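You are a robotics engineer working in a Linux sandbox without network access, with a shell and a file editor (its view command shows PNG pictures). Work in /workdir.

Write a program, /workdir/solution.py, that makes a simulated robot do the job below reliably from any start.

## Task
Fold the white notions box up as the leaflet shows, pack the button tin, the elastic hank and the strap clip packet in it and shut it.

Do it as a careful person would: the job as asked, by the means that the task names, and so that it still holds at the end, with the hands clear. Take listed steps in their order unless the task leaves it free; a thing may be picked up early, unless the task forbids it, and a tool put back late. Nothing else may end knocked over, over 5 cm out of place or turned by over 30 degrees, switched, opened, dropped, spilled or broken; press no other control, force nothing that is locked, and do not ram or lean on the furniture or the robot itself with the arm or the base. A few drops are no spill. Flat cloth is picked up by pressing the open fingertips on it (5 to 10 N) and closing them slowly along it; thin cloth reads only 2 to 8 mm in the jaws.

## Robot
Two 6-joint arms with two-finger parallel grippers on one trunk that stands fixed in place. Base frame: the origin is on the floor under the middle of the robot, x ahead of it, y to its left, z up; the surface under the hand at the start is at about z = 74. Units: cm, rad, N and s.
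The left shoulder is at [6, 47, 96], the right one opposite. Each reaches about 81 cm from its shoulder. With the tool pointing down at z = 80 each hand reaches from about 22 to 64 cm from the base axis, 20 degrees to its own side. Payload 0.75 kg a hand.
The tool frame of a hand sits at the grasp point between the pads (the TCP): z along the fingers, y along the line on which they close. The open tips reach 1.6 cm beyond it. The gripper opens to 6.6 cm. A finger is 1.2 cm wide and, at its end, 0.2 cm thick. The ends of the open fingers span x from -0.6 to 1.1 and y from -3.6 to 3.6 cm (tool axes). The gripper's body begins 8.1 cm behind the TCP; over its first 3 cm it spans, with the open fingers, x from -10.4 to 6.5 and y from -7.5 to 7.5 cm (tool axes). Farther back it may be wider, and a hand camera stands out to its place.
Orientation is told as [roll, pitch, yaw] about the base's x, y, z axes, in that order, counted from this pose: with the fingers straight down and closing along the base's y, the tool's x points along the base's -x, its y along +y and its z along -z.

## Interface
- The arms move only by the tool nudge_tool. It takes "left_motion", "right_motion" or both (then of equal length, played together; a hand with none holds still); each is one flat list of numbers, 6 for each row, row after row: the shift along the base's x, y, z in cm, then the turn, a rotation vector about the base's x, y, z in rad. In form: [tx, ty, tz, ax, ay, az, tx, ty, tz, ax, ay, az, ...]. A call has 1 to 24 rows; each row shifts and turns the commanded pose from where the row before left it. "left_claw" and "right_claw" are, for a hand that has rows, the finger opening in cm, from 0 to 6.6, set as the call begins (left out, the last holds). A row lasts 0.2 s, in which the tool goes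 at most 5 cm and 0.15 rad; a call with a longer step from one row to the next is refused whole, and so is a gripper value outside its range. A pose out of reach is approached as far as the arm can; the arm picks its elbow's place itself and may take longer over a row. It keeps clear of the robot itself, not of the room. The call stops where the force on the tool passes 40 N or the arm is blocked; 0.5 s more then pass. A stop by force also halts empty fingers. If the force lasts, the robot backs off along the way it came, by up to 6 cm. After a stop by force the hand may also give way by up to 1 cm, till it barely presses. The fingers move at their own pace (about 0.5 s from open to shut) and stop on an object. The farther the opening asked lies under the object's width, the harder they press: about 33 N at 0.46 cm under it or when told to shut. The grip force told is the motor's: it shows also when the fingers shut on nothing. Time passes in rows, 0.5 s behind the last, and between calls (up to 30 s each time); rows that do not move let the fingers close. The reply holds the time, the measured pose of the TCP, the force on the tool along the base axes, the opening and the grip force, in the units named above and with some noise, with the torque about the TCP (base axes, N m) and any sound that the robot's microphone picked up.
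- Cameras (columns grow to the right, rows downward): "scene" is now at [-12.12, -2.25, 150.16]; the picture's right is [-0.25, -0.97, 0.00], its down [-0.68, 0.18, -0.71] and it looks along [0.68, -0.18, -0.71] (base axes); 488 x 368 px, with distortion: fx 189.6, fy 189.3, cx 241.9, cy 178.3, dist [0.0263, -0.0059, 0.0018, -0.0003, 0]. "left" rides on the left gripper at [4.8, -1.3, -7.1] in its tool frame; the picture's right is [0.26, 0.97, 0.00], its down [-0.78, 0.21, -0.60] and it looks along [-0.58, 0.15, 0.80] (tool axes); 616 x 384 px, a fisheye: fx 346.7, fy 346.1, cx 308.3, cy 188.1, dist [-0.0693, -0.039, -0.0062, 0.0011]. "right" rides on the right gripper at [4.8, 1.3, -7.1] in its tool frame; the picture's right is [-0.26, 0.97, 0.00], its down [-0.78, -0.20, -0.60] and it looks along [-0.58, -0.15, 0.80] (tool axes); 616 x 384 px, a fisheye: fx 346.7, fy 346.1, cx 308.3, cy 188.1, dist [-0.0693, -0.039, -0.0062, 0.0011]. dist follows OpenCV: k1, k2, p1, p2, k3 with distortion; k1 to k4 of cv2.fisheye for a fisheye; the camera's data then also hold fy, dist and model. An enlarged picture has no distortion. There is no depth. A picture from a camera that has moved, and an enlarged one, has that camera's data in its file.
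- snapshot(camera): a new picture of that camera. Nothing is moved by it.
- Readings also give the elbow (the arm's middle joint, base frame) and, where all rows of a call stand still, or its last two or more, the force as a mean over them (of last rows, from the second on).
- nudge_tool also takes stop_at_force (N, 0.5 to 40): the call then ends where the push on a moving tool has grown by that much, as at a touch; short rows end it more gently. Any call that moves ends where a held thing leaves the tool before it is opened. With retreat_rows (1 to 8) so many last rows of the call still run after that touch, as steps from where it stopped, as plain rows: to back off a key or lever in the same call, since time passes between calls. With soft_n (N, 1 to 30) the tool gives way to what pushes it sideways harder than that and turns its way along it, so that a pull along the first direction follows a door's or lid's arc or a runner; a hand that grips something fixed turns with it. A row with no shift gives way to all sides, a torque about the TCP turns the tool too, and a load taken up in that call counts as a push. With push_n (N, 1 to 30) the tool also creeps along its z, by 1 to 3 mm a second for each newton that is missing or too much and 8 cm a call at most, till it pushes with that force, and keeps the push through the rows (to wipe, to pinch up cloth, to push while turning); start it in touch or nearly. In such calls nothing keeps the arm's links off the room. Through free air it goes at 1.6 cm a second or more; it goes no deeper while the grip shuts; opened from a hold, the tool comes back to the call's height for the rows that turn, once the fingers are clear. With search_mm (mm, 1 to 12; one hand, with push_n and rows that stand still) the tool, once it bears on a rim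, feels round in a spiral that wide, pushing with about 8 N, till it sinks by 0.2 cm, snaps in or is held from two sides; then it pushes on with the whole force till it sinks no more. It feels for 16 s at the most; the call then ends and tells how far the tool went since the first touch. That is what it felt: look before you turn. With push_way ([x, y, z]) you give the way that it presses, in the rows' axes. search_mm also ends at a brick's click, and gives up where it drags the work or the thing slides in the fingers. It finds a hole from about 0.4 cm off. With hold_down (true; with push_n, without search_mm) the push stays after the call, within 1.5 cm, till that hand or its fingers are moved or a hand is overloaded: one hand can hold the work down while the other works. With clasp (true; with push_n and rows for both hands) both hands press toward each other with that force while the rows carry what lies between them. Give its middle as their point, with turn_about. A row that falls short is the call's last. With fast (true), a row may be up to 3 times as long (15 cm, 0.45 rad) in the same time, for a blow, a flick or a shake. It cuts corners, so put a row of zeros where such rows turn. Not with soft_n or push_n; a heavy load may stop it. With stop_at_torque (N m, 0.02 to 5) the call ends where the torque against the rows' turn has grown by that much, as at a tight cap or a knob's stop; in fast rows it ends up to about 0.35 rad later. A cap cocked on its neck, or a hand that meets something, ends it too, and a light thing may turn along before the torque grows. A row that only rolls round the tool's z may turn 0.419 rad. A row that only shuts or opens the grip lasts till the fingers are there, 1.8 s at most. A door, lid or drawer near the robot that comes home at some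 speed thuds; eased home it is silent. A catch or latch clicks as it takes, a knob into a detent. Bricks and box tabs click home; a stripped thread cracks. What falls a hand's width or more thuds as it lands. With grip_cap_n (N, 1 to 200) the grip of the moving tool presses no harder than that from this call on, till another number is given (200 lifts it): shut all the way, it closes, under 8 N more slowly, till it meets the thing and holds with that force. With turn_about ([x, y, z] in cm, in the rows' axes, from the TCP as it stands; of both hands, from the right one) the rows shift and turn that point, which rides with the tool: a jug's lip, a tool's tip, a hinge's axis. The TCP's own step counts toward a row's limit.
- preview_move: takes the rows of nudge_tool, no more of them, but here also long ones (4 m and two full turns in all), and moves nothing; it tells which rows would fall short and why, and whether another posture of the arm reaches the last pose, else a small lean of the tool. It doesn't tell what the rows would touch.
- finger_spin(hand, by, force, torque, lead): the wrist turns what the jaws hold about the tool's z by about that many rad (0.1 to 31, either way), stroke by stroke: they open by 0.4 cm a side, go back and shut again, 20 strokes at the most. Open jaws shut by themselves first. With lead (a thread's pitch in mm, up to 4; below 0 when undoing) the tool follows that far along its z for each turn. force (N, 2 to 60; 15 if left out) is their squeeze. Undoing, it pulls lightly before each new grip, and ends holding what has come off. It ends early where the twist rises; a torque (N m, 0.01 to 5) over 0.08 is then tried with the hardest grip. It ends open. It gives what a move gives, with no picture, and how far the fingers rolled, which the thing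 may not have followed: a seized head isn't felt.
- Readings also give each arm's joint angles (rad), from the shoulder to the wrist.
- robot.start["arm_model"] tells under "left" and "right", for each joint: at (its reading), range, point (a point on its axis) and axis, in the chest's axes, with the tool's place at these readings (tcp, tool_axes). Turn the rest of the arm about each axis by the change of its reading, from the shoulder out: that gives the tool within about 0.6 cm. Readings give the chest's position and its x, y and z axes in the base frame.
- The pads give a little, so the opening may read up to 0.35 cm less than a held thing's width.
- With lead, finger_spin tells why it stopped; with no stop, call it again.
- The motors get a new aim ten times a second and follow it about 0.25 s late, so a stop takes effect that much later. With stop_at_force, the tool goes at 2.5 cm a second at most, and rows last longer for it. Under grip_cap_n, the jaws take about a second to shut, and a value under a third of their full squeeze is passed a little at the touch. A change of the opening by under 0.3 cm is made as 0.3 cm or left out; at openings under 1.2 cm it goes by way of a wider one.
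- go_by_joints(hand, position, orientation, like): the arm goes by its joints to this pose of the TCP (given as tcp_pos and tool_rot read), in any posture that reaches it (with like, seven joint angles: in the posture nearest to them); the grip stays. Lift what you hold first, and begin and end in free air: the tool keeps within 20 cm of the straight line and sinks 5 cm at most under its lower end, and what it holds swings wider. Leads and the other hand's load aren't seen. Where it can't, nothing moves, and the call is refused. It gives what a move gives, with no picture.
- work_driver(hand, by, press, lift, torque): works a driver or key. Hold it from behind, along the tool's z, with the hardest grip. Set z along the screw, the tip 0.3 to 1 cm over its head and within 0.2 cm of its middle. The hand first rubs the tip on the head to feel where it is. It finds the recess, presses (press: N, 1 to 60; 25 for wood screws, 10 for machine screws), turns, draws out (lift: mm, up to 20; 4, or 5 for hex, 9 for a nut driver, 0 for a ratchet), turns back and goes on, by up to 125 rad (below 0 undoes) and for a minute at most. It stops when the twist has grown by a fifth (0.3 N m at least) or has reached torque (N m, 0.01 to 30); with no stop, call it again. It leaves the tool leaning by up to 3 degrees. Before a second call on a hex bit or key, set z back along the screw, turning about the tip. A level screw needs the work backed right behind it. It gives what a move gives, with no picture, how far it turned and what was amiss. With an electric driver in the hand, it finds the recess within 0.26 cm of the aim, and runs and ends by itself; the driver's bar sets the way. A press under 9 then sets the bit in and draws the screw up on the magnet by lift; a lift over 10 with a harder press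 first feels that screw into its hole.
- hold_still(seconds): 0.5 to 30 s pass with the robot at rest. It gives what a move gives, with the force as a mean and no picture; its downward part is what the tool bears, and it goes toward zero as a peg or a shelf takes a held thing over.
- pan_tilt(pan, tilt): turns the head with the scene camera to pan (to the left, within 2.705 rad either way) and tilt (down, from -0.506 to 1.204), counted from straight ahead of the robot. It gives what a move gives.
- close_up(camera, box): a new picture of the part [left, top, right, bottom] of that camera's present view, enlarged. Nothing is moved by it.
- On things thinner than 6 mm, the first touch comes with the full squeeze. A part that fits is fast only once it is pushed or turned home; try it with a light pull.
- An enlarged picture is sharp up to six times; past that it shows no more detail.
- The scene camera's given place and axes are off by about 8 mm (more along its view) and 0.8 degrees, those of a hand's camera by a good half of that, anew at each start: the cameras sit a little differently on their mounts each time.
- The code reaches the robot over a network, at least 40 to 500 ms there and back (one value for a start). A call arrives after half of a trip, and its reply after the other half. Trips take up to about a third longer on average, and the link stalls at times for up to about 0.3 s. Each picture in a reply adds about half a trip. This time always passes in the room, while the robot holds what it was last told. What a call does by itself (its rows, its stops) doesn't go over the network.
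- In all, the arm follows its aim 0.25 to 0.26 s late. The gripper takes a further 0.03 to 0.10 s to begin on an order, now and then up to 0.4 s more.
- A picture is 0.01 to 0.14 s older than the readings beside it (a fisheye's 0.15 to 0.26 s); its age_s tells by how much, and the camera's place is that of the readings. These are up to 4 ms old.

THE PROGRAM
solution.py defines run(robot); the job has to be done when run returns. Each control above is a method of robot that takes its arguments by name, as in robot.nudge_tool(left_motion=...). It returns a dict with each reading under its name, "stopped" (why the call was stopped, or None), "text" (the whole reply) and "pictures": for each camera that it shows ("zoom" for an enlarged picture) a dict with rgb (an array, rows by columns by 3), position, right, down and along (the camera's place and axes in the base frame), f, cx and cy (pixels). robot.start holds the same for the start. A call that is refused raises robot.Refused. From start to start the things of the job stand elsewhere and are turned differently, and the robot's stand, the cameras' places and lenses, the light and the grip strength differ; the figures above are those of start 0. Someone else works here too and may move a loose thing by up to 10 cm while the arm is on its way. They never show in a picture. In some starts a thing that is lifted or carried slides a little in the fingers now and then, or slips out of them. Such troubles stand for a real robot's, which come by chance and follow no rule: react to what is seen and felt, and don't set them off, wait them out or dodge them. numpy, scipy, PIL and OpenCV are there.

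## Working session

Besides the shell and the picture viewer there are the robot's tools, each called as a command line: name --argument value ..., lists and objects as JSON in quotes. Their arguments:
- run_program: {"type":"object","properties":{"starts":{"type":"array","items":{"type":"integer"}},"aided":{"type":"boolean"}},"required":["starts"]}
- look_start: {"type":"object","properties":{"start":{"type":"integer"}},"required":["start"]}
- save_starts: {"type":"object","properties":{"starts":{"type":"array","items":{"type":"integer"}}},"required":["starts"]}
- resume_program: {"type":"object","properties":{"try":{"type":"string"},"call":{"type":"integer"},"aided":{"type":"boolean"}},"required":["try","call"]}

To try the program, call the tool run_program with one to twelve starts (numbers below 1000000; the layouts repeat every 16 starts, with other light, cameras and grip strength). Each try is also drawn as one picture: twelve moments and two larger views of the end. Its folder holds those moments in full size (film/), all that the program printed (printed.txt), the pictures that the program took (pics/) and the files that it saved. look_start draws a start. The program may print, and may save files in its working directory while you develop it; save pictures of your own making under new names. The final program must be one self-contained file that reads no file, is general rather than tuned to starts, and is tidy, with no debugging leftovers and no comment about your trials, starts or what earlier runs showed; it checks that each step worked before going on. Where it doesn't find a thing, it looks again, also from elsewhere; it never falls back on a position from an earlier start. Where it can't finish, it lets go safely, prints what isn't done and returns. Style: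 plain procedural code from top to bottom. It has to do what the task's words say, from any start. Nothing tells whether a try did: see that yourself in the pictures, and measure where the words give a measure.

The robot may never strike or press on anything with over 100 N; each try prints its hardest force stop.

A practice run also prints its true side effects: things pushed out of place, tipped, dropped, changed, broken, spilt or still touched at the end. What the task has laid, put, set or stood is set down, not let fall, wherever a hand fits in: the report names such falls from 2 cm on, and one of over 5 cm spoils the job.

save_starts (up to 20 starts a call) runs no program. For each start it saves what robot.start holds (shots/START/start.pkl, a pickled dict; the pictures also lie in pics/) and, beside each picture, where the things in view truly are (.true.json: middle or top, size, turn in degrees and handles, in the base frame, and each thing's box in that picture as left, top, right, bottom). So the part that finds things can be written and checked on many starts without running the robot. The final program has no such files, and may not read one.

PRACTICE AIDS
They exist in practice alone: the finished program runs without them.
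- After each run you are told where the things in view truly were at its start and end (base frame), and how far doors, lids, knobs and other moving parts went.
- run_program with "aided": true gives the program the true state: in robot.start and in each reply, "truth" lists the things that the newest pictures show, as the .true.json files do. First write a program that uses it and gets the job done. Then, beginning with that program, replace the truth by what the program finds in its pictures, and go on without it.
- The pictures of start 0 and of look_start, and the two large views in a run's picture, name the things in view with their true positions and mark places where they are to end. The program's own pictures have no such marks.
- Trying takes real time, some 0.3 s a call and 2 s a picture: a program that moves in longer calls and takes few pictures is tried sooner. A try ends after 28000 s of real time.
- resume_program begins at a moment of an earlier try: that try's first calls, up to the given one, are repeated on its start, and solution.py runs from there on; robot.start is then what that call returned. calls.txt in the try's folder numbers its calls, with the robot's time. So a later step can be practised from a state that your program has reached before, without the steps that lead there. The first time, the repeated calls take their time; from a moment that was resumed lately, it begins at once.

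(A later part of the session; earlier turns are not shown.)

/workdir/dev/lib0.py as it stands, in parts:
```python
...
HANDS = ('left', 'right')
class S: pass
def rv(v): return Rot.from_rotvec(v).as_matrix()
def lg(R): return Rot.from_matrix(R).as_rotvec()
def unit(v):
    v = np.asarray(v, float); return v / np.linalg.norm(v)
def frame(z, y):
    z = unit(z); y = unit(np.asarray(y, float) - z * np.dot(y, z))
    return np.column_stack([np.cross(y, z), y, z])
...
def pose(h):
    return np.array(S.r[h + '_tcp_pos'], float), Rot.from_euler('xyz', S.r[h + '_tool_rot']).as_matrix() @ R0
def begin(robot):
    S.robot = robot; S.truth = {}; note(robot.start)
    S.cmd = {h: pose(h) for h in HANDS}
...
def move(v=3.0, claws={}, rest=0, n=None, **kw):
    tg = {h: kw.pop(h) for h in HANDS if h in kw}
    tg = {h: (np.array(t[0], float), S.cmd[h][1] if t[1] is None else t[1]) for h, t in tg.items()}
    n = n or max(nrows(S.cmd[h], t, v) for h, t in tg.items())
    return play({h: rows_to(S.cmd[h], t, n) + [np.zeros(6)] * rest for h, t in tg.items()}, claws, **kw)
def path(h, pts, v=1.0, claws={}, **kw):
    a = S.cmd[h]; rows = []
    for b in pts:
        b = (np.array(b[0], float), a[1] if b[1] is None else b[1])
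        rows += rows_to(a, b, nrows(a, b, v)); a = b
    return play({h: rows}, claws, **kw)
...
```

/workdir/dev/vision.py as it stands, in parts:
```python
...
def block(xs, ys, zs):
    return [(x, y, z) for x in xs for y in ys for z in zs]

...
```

View /workdir/tmp/m.png

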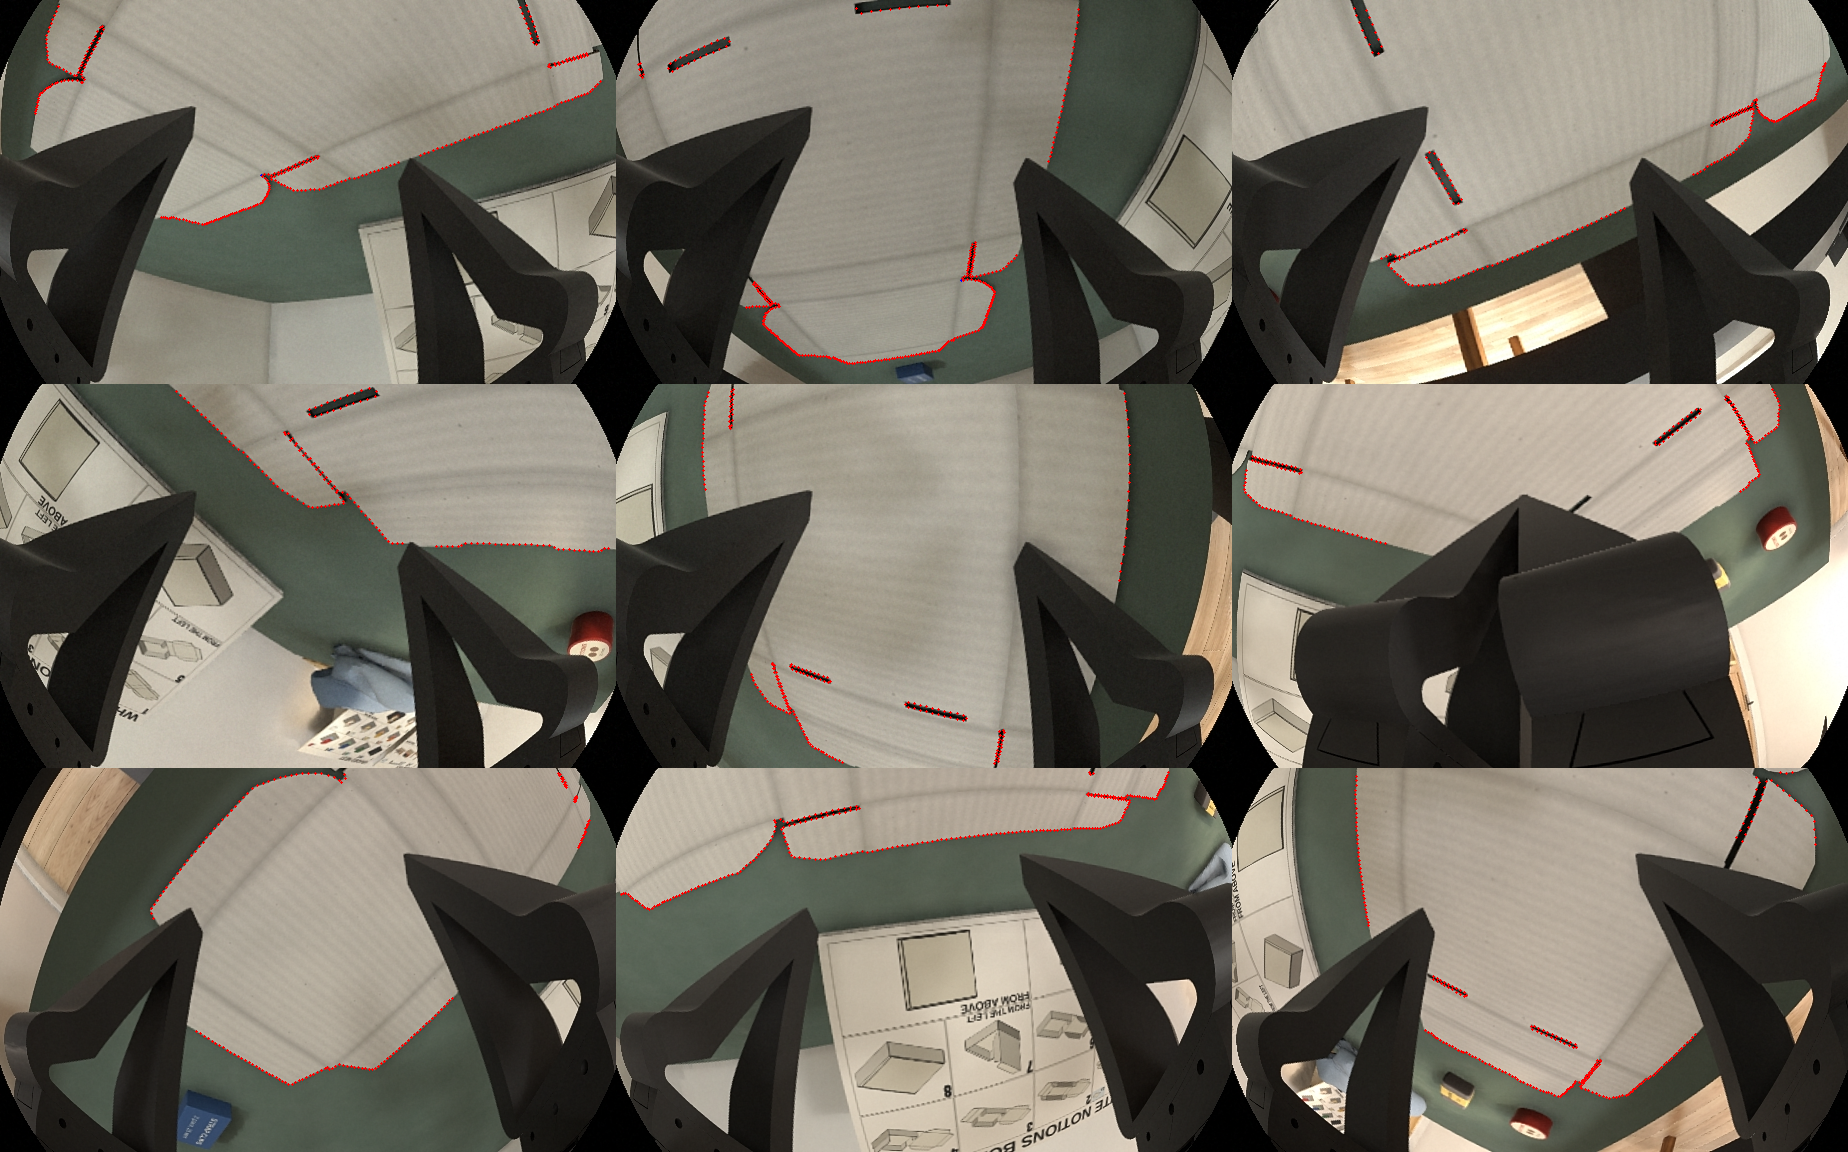

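```bash
cd /workdir; cat > dev/armfit.py <<'EOF'
exec(open('dev/lib0.py').read())
out=pickle.load(open('dev/armerr.pkl','rb'))
def fk(am,q):
    R=np.eye(3); t=np.zeros(3); ax=[];pt=[]
    for a,p,d in zip(am['axis'],am['point'],np.array(q)-am['at']):
        a=np.array(a);p=np.array(p)
        if not a.any(): continue
        ax.append(R@a); pt.append(R@p+t+[0,0,96]); T=rv(a*d); t=t+R@(p-T@p); R=R@T
    return R@am['tcp']+t+[0,0,96], R@np.array(am['tool_axes']).T, np.array(ax), np.array(pt)
for (i,h),L in out.items():
    A=[];b=[];Js=[];fe=[];dq=[];tau=[]
    for r,x,sd,q,cmd,am in L:
        if q<.8: continue
        S.r=r; p,R=pose(h); pf,Rf,ax,pt=fk(am,r[h+'_joint angles'])
        J=np.vstack([np.cross(ax,p-pt).T,ax.T]); Js.append((J,R)); b.append(x); fe.append(np.r_[pf-p,np.degrees(lg(Rf@R.T))])
        dq.append(np.linalg.solve(J,x)); tau.append(np.linalg.solve(J,np.r_[cmd[0]-p,lg(cmd[1]@R.T)]))
    W=np.array([1,1,1,20,20,20.])
    print(i,h,len(b),'fk err',np.abs(fe).max(0))
    print('  dq mean',np.degrees(np.mean(dq,0)),'sd',np.degrees(np.std(dq,0)))
    for name in ('joint','joint+tool','joint+tool+base'):
        A=[]
        for J,R in Js:
            a=J
            if 'tool' in name: a=np.hstack([a,np.block([[R,np.zeros((3,3))],[np.zeros((3,3)),R]])])
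            if 'base' in name: a=np.hstack([a,np.eye(6)[:,:3]])
            A.append(a*W[:,None])
        A=np.vstack(A); y=(np.array(b)*W).ravel(); s=np.linalg.solve(A.T@A+1e-3*np.eye(A.shape[1]),A.T@y); r=(y-A@s).reshape(-1,6)/W
        print('  ',name,'res cm',r[:,:3].std(0),'deg',np.degrees(r[:,3:].std(0)),'| q',np.degrees(s[:6]),s[6:9],np.degrees(s[9:12]),s[12:])
    if i==10:
        for d,t in zip(dq,tau): print('     ',np.degrees(d),np.degrees(t))
EOF
python3 dev/armfit.py
```

```text
10 left 18 fk err [0.05 0.07 0.05 0.12 0.09 0.17]
  dq mean [ 3.14  0.24  0.19 -6.73 -2.44  0.8 ] sd [0.26 0.32 0.53 0.41 0.76 0.48]
   joint res cm [0.15 0.17 0.04] deg [0.42 0.34 0.16] | q [ 2.95  0.29 -0.01 -6.47 -2.23  0.44] [] [] []
   joint+tool res cm [0.12 0.12 0.05] deg [0.27 0.26 0.14] | q [ 2.98  0.27  0.14 -6.34 -2.54 68.9 ] [-0.17 -0.05 -0.01] [-0.11 -0.47 68.51] []
   joint+tool+base res cm [0.05 0.08 0.05] deg [0.12 0.17 0.11] | q [ 1.75  0.4  -0.19 -6.38 -2.3  40.33] [-0.21 -0.01 -0.19] [ 0.08 -0.43 41.06] [-0.82 -0.67 -0.21]
      [ 3.16  0.23  0.27 -7.42 -3.08  1.4 ] [ 0.25  0.27 -0.2  -1.09  0.11  1.18]
      [ 3.13  0.24  0.34 -7.33 -3.2   1.31] [ 0.23  0.2  -0.2  -0.93  0.18  1.12]
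      [ 3.18  0.29  0.23 -7.37 -3.04  1.33] [ 0.2   0.18 -0.27 -0.65  0.27  0.85]
      [ 2.98  0.47 -0.31 -6.69 -2.64  0.66] [-0.4  -0.55 -0.07  0.91  0.46 -0.62]
      [ 3.21 -0.14  0.81 -6.45 -3.25  0.8 ] [ 0.34 -0.04  0.97 -0.93 -1.64  0.64]
      [ 3.2   0.28  0.2  -6.22 -3.14  0.41] [ 0.62 -0.89  0.02 -2.08 -0.86  2.69]
      [ 3.34  0.3  -0.07 -6.74 -2.4   1.13] [-0.38  0.59  0.34  1.22 -0.65 -1.07]
      [ 3.09 -0.34  1.04 -6.4  -3.15  0.17] [  1.62   2.22  -2.71   9.79 -13.14  59.31]
      [ 3.07 -0.27  0.97 -6.35 -3.11  0.19] [   7.98   -7.92    3.41  -33.23    7.72 -149.86]
      [ 2.86  0.91 -0.99 -6.61 -1.31  0.32] [  10.8   -23.99   46.01  -28.69  -32.37 -149.62]
      [ 2.76 -0.07  0.75 -6.51 -2.28  0.4 ] [   3.17  -29.71   55.25  -13.93  -33.64 -111.1 ]
      [ 2.63  0.7  -0.72 -6.3  -1.59  0.14] [   3.23  -12.02   14.8   -13.99  -13.59 -111.02]
      [ 3.39  0.47 -0.12 -6.31 -0.96  0.7 ] [  -3.34   -7.79   12.79  -18.25  -17.55 -102.26]
      [ 3.4   0.46 -0.06 -6.61 -1.45  1.04] [  4.27  -5.11   7.48 -28.9   -5.36 -87.53]
      [ 3.12  0.21  0.28 -6.63 -1.72  0.83] [   2.04   -6.4    10.95  -15.99  -12.11 -104.28]
      [ 3.07 -0.1   0.63 -6.91 -2.43  0.43] [  2.95 -11.71  16.56  -0.39 -25.46 -82.76]
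      [ 3.04  0.46 -0.06 -7.58 -1.83  1.6 ] [  -3.36   -2.09    4.16   17.84  -20.75 -104.98]
      [ 3.88  0.18  0.15 -6.63 -3.33  1.56] [  6.32   7.46 -20.16 -21.44  28.1  -59.96]
10 right 18 fk err [0.05 0.06 0.09 0.17 0.09 0.12]
  dq mean [-0.47 -0.21  0.22  1.66 -0.69  3.3 ] sd [0.15 0.16 0.31 0.25 0.27 0.33]
   joint res cm [0.08 0.09 0.05] deg [0.11 0.12 0.1 ] | q [-0.48 -0.21  0.24  1.67 -0.71  3.28] [] [] []
   joint+tool res cm [0.04 0.06 0.03] deg [0.11 0.09 0.09] | q [-0.49 -0.21  0.43  1.82 -0.83 16.82] [-0.14 -0.03 -0.08] [  0.13  -0.01 -13.65] []
   joint+tool+base res cm [0.04 0.05 0.02] deg [0.11 0.08 0.09] | q [-0.49 -0.07  0.14  1.81 -0.73 14.39] [-0.16 -0.02 -0.05] [  0.13   0.03 -11.22] [-0.07 -0.11 -0.  ]
      [-0.46 -0.33  0.43  1.59 -0.81  3.36] [ 0.65  1.02 -0.77 -1.72 -0.51  1.38]
      [-0.53 -0.45  0.7   1.78 -1.05  3.14] [ 0.65  0.74 -0.83 -1.75 -0.41  1.72]
      [-0.49 -0.29  0.32  1.65 -0.7   3.33] [ 0.68  0.71 -0.96 -1.92 -0.26  1.87]
      [-0.44 -0.   -0.08  1.54 -0.63  3.47] [ 0.47 -0.9  -0.35 -1.23 -0.37  0.89]
      [-0.43 -0.29  0.06  1.42 -0.46  3.6 ] [ 0.68  1.48 -0.2  -6.49 -1.74  6.83]
      [-0.41 -0.17  0.11  1.52 -0.7   3.53] [ 0.7   0.7  -1.37 -1.97 -0.67  2.  ]
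      [-0.74 -0.1   0.15  1.95 -0.47  2.89] [ 0.07  1.63 -1.02  0.43  0.22 -0.29]
      [-0.51 -0.21  0.23  1.65 -0.72  3.29] [ 0.53  1.09 -1.94 -1.47 -0.26  0.81]
      [-0.29 -0.2   0.35  1.6  -0.93  3.36] [ 0.79  0.21  0.7  -1.35 -2.05  1.11]
      [-0.59 -0.32  0.34  1.73 -0.71  3.07] [ 0.33  1.47 -2.71 -1.07  1.05  0.84]
      [-0.47 -0.1  -0.16  1.89 -0.11  3.12] [ 0.29  1.51 -1.6  -1.1   0.97  1.12]
      [-0.43  0.1  -0.3   1.6  -0.35  3.35] [ 0.41  1.03 -0.64 -1.04 -0.58  0.43]
      [-0.26 -0.26  0.45  1.64 -1.    3.41] [ 0.12  1.16  0.93 -2.48 -3.81  2.87]
      [-0.39 -0.28  0.24  1.52 -0.65  3.53] [ 0.45  0.52 -0.3  -1.04 -2.57  1.56]
      [-0.3  -0.29  0.56  1.54 -1.05  3.56] [ 0.48  0.27  0.91 -2.53 -2.24  2.62]
      [-0.89 -0.47  0.78  2.51 -1.07  2.24] [-0.25  1.17 -2.34  0.24  0.88 -0.21]
      [-0.47 -0.25  0.26  1.29 -0.77  3.63] [ 0.4   1.29 -1.55 -1.75  0.24  1.68]
      [-0.38  0.17 -0.43  1.52 -0.22  3.58] [ 0.31  1.47 -2.78 -0.92  0.87  0.79]
14 left 18 fk err [0.05 0.04 0.05 0.09 0.07 0.09]
  dq mean [-0.68  0.13  0.18  0.7  -0.18 -1.43] sd [0.15 0.12 0.31 0.47 0.39 0.58]
   joint res cm [0.11 0.1  0.05] deg [0.2  0.19 0.18] | q [-0.69  0.13  0.15  0.88 -0.16 -1.6 ] [] [] []
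   joint+tool res cm [0.06 0.09 0.05] deg [0.16 0.13 0.17] | q [-0.72  0.09  0.25  0.97 -0.    4.55] [-0.15 -0.02  0.  ] [-0.08 -0.29  6.25] []
   joint+tool+base res cm [0.05 0.08 0.05] deg [0.17 0.12 0.17] | q [-0.43 -0.15  0.53  1.   -0.03 15.19] [-0.13 -0.02 -0.03] [-0.13 -0.29 16.64] [ 0.27  0.04 -0.09]
14 right 18 fk err [0.08 0.04 0.08 0.11 0.1  0.11]
  dq mean [ 1.22  0.36 -0.62 -2.02 -0.79  2.1 ] sd [0.22 0.13 0.3  0.28 0.25 0.39]
   joint res cm [0.14 0.07 0.04] deg [0.09 0.15 0.09] | q [ 1.18  0.35 -0.61 -1.99 -0.77  2.05] [] [] []
   joint+tool res cm [0.06 0.09 0.04] deg [0.1  0.1  0.09] | q [ 1.13  0.1  -0.2  -1.95 -0.96 25.22] [-0.15  0.02  0.06] [ -0.02   0.09 -23.26] []
   joint+tool+base res cm [0.04 0.06 0.04] deg [0.14 0.09 0.1 ] | q [ 0.69  0.09 -0.33 -1.88 -0.82 12.67] [-0.15 -0.01 -0.12] [ -0.07   0.09 -11.16] [-0.37  0.25 -0.25]
```

```bash
cd /workdir; cat > dev/kin.py <<'EOF'
def load_arm(h):
    m = S.robot.start['arm_model'][h]
    used = [k for k, a in enumerate(m['axis']) if np.any(a)]
    chest = np.array(S.robot.start['chest position'])
    return dict(used=used, at=np.array(m['at'])[used], axis=np.array([unit(m['axis'][k]) for k in used]),
                point=np.array(m['point'])[used] + chest, range=np.array(m['range'])[used],
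                tcp=np.array(m['tcp']) + chest, R=Rot.from_matrix(np.array(m['tool_axes']).T).as_matrix())
def fk(h, q, jac=False):
    m = S.arm[h]; R = np.eye(3); t = np.zeros(3); ax = []; pt = []
    for a, p, T in zip(m['axis'], m['point'], Rot.from_rotvec(m['axis'] * (q - m['at'])[:, None]).as_matrix()):
        ax.append(R @ a); pt.append(R @ p + t); t = t + R @ (p - T @ p); R = R @ T
    p = R @ m['tcp'] + t
    if jac: return p, R @ m['R'], np.vstack([np.cross(ax, p - np.array(pt)).T, np.array(ax).T])
    return p, R @ m['R']
def ik(h, target, q):
    q = np.array(q, float)
    for _ in range(60):
        p, R, J = fk(h, q, True)
        e = np.r_[target[0] - p, 20 * lg(target[1] @ R.T)]; J[3:] *= 20
        if np.abs(e).max() < 1e-3: break
        d = np.linalg.solve(J.T @ J + 0.05 * np.eye(6), J.T @ e)
        q = np.clip(q + d / max(1, np.abs(d).max() / 0.3), *S.arm[h]['range'].T)
    return q
def joints(h): return np.array(S.r[h + '_joint angles'])[S.arm[h]['used']]
EOF
cat > dev/e4.py <<'EOF'
def run(robot):
    begin(robot); S.arm={h:load_arm(h) for h in HANDS}
    rng=np.random.default_rng(1); log=[]
    for tgl,tgr in ((([38,14,88],frame([0.2,-0.4,-1],[1,0.5,0])),([35,-20,88],frame([0,0,-1],[-1,0.5,0]))),):
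        move(left=tgl,right=tgr,rest=2)
        q0={h:ik(h,S.cmd[h],joints(h)) for h in HANDS}
        for i in range(70):
            tg={}
            for h in HANDS:
                q=ik(h,S.cmd[h],joints(h))
                if i<40: qn=q0[h]+np.radians([3,3,5,7,7,7])*rng.uniform(-1,1,6)
                elif i<46: qn=q
                else: qn=q+np.radians([.3,.4,.6,.7,.7,.7])*(1 if i<54 or i>=66 else -1)*np.array([1,-1,1,1,1,1])
                tg[h]=fk(h,qn)
            move(n=3 if i<40 else 1,**tg)
            log.append({h:(ik(h,S.cmd[h],joints(h)),ik(h,pose(h),joints(h)),joints(h),S.r[h+'_force'],S.r['time_s']) for h in HANDS})
    pickle.dump(log,open('log.pkl','wb'))
EOF
cat dev/lib0.py dev/kin.py dev/e4.py > solution.py; grep -n STOP runs/008_start*/printed.txt; sed -n 18,30p runs/008_start10/calls.txt
```

```text
18 30.0 s nudge_tool
19 30.1 s snapshot
20 33.5 s nudge_tool
21 33.6 s snapshot
22 34.5 s nudge_tool
23 35.9 s nudge_tool
24 36.0 s snapshot
25 40.0 s nudge_tool
26 40.1 s snapshot
27 42.5 s nudge_tool
28 44.0 s nudge_tool
29 44.0 s snapshot
30 45.9 s nudge_tool
```

run_program --starts '[10,3]'

```text
start 10: the program ran to its end; ended at 77 s after 71 calls; force stops 0; side effects: none; picture: runs/009_start10/film.png
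truly, at the start (base frame, cm): white notions box middle [40.4, 8.5, 74.1], turned 180.0 degrees; button tin middle [33.7, 36.0, 75.0], turned -88.0 degrees; white notions box inside top [40.4, 8.3, 74.3], turned 180.0 degrees; elastic hank middle [44.0, 38.2, 74.9], turned -96.0 degrees; strap clip packet middle [42.7, -33.1, 75.0], turned -77.0 degrees; white notions box inner wall middle [40.4, 24.2, 74.1], turned to 0.0 degrees (shut 90.0, open 0.0); white notions box wall top middle [40.4, 21.8, 74.1], turned to -0.0 degrees (shut 90.0, open 0.0); white notions box front wall middle [40.4, 19.3, 74.1], turned to -0.0 degrees (shut 90.0, open 0.0); white notions box right front ear middle [30.1, 19.5, 74.1], turned to -0.0 degrees (shut 90.0, open 0.0); white notions box left front ear middle [50.7, 19.5, 74.1], turned to -0.0 degrees (shut 90.0, open 0.0); white notions box right back ear middle [30.1, -2.3, 74.1], turned to 0.0 degrees (shut 90.0, open 0.0); white notions box right side middle [30.1, 8.5, 74.1], turned to 0.0 degrees (shut 90.0, open 0.0); white notions box right lid wing middle [31.0, -12.9, 74.1], turned to 0.0 degrees (shut 90.0, open 0.0); white notions box back wall middle [40.4, -2.4, 74.1], turned to -0.0 degrees (shut 90.0, open 0.0); white notions box lid middle [40.4, -12.7, 74.1], turned to 0.0 degrees (shut 90.0, open 0.0); white notions box left side middle [50.7, 8.4, 74.1], turned to 0.0 degrees (shut 90.0, open 0.0)
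truly, at the end (base frame, cm): white notions box middle [40.4, 8.5, 74.1], turned 180.0 degrees; button tin middle [33.7, 36.0, 75.0], turned -88.0 degrees; white notions box inside top [40.4, 8.3, 74.3], turned 180.0 degrees; elastic hank middle [44.0, 38.2, 74.9], turned -96.0 degrees; strap clip packet middle [42.7, -33.1, 75.0], turned -77.0 degrees; white notions box right front ear middle [30.1, 19.5, 74.1], turned to -0.0 degrees (shut 90.0, open 0.0); white notions box front wall middle [40.4, 19.3, 74.1], turned to -0.0 degrees (shut 90.0, open 0.0); white notions box lid flap middle [40.4, -22.5, 74.1], turned to 0.0 degrees (shut 90.0, open 0.0); white notions box right side middle [30.1, 8.5, 74.1], turned to 0.0 degrees (shut 90.0, open 0.0); white notions box wall top middle [40.4, 21.8, 74.1], turned to -0.0 degrees (shut 90.0, open 0.0); white notions box right lid wing middle [31.0, -12.9, 74.1], turned to 0.0 degrees (shut 90.0, open 0.0); white notions box inner wall middle [40.4, 24.2, 74.1], turned to 0.0 degrees (shut 90.0, open 0.0); white notions box lid middle [40.4, -12.7, 74.1], turned to 0.0 degrees (shut 90.0, open 0.0); white notions box left front ear middle [50.7, 19.5, 74.1], turned to -0.0 degrees (shut 90.0, open 0.0); white notions box left side middle [50.7, 8.4, 74.1], turned to 0.0 degrees (shut 90.0, open 0.0); white notions box right back ear middle [30.1, -2.3, 74.1], turned to 0.0 degrees (shut 90.0, open 0.0)
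truly, parts that move: white notions box inner wall turns from 90 (shut) to 0 (open) degrees: 0 at the start, 0 to 0 on the way, 0 at the end; white notions box wall top turns from 90 (shut) to 0 (open) degrees: -0 at the start, -0 to -0 on the way, -0 at the end; white notions box front wall turns from 90 (shut) to 0 (open) degrees: -0 at the start, -0 to -0 on the way, -0 at the end; white notions box right front ear turns from 90 (shut) to 0 (open) degrees: -0 at the start, -0 to -0 on the way, -0 at the end; white notions box left front ear turns from 90 (shut) to 0 (open) degrees: -0 at the start, -0 to -0 on the way, -0 at the end; white notions box right back ear turns from 90 (shut) to 0 (open) degrees: 0 at the start, 0 to 0 on the way, 0 at the end; white notions box right side turns from 90 (shut) to 0 (open) degrees: 0 at the start, 0 to 0 on the way, 0 at the end; white notions box right lid wing turns from 90 (shut) to 0 (open) degrees: 0 at the start, 0 to 0 on the way, 0 at the end

start 3: the program ran to its end; ended at 76 s after 71 calls; force stops 0; side effects: none; picture: runs/009_start3/film.png
truly, at the start (base frame, cm): white notions box middle [49.2, 11.4, 74.1], turned 177.0 degrees; button tin middle [38.3, 35.1, 75.0], turned -108.0 degrees; white notions box inside top [49.2, 11.2, 74.3], turned 177.0 degrees; elastic hank middle [54.1, 42.6, 74.9], turned -77.0 degrees; strap clip packet middle [46.3, -27.5, 75.0], turned -84.0 degrees; white notions box right front ear middle [39.4, 22.9, 74.1], turned to -0.0 degrees (shut 90.0, open 0.0); white notions box inner wall middle [49.9, 27.1, 74.1], turned to 0.0 degrees (shut 90.0, open 0.0); white notions box wall top middle [49.8, 24.7, 74.1], turned to -0.0 degrees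 (shut 90.0, open 0.0); white notions box front wall middle [49.7, 22.2, 74.1], turned to -0.0 degrees (shut 90.0, open 0.0); white notions box right side middle [38.9, 11.9, 74.1], turned to 0.0 degrees (shut 90.0, open 0.0); white notions box right back ear middle [38.4, 1.1, 74.1], turned to 0.0 degrees (shut 90.0, open 0.0); white notions box right lid wing middle [38.8, -9.6, 74.1], turned to 0.0 degrees (shut 90.0, open 0.0); white notions box left front ear middle [60.0, 21.9, 74.1], turned to -0.0 degrees (shut 90.0, open 0.0); white notions box back wall middle [48.7, 0.5, 74.1], turned to -0.0 degrees (shut 90.0, open 0.0); white notions box lid middle [48.2, -9.7, 74.1], turned to 0.0 degrees (shut 90.0, open 0.0); white notions box left side middle [59.5, 10.9, 74.1], turned to 0.0 degrees (shut 90.0, open 0.0)
truly, at the end (base frame, cm): white notions box middle [49.2, 11.4, 74.1], turned 177.0 degrees; button tin middle [38.3, 35.1, 75.0], turned -108.0 degrees; white notions box inside top [49.2, 11.2, 74.3], turned 177.0 degrees; elastic hank middle [54.1, 42.6, 74.9], turned -77.0 degrees; strap clip packet middle [46.3, -27.5, 75.0], turned -84.0 degrees; white notions box right side middle [38.9, 11.9, 74.1], turned to 0.0 degrees (shut 90.0, open 0.0); white notions box right front ear middle [39.4, 22.9, 74.1], turned to -0.0 degrees (shut 90.0, open 0.0); white notions box right lid wing middle [38.8, -9.6, 74.1], turned to 0.0 degrees (shut 90.0, open 0.0); white notions box lid flap middle [47.7, -19.6, 74.1], turned to 0.0 degrees (shut 90.0, open 0.0); white notions box right back ear middle [38.4, 1.1, 74.1], turned to 0.0 degrees (shut 90.0, open 0.0); white notions box front wall middle [49.7, 22.2, 74.1], turned to -0.0 degrees (shut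 90.0, open 0.0); white notions box wall top middle [49.8, 24.7, 74.1], turned to -0.0 degrees (shut 90.0, open 0.0); white notions box inner wall middle [49.9, 27.1, 74.1], turned to 0.0 degrees (shut 90.0, open 0.0); white notions box lid middle [48.2, -9.7, 74.1], turned to 0.0 degrees (shut 90.0, open 0.0); white notions box back wall middle [48.7, 0.5, 74.1], turned to -0.0 degrees (shut 90.0, open 0.0); white notions box left side middle [59.5, 10.9, 74.1], turned to 0.0 degrees (shut 90.0, open 0.0)
truly, parts that move: white notions box right front ear turns from 90 (shut) to 0 (open) degrees: -0 at the start, -0 to -0 on the way, -0 at the end; white notions box inner wall turns from 90 (shut) to 0 (open) degrees: 0 at the start, 0 to 0 on the way, 0 at the end; white notions box wall top turns from 90 (shut) to 0 (open) degrees: -0 at the start, -0 to -0 on the way, -0 at the end; white notions box front wall turns from 90 (shut) to 0 (open) degrees: -0 at the start, -0 to -0 on the way, -0 at the end; white notions box right side turns from 90 (shut) to 0 (open) degrees: 0 at the start, 0 to 0 on the way, 0 at the end; white notions box right back ear turns from 90 (shut) to 0 (open) degrees: 0 at the start, 0 to 0 on the way, 0 at the end; white notions box right lid wing turns from 90 (shut) to 0 (open) degrees: 0 at the start, 0 to 0 on the way, 0 at the end; white notions box left front ear turns from 90 (shut) to 0 (open) degrees: -0 at the start, -0 to -0 on the way, -0 at the end
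```

```bash
cd /workdir; cat > dev/plot.py <<'EOF'
import numpy as np,cv2
def plot(series,w=260,h=200,title='',line=False):
    im=np.full((h,w,3),255,np.uint8)
    X=np.concatenate([s[0] for s in series]);Y=np.concatenate([s[1] for s in series])
    x0,x1,y0,y1=X.min(),X.max()+1e-9,min(Y.min(),0),max(Y.max(),0)+1e-9
    f=lambda x,y:(int(10+(x-x0)/(x1-x0)*(w-20)),int(h-15-(y-y0)/(y1-y0)*(h-35)))
    cv2.line(im,f(x0,0),f(x1,0),(200,200,200)); 
    if x0<0<x1: cv2.line(im,f(0,y0),f(0,y1),(200,200,200))
    for s,c in zip(series,[(0,0,255),(255,0,0),(0,150,0),(0,0,0),(200,0,200),(0,150,200)]):
        P=[f(*p) for p in zip(*s)]
        for p in P: cv2.circle(im,p,2,c,-1)
        if line: cv2.polylines(im,[np.array(P)],False,c)
    cv2.putText(im,f'{title} y[{y0:.1f},{y1:.1f}]',(3,12),0,.4,(0,0,0)); cv2.putText(im,f'x[{x0:.1f},{x1:.1f}]',(3,h-3),0,.35,(0,0,0))
    return im
EOF
python3 - <<'EOF'
import sys; sys.path.insert(0,'/workdir/dev')
from plot import *; import pickle
rows=[[],[],[]]
for j in range(6):
    s=[];s2=[];s3=[]
    for st in (10,3):
        log=pickle.load(open(f'/workdir/runs/009_start{st}/log.pkl','rb'))
        for h in ('left','right'):
            c=np.degrees([l[h][0][j] for l in log]); m=np.degrees([l[h][1][j] for l in log])
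            s.append((np.diff(m)[:39],(c-m)[1:40])); s2.append((np.arange(31),(m-m[39])[39:])); s3.append((np.arange(31),(c-m)[39:]))
    rows[0].append(plot(s,title=f'j{j} lag vs move',h=300)); rows[1].append(plot(s2,title='meas',line=True,h=250)); rows[2].append(plot(s3,title='lag',line=True,h=250))
cv2.imwrite('/workdir/tmp/m.png',np.vstack([np.hstack(r) for r in rows]))
EOF
```

```text
(no output)
```

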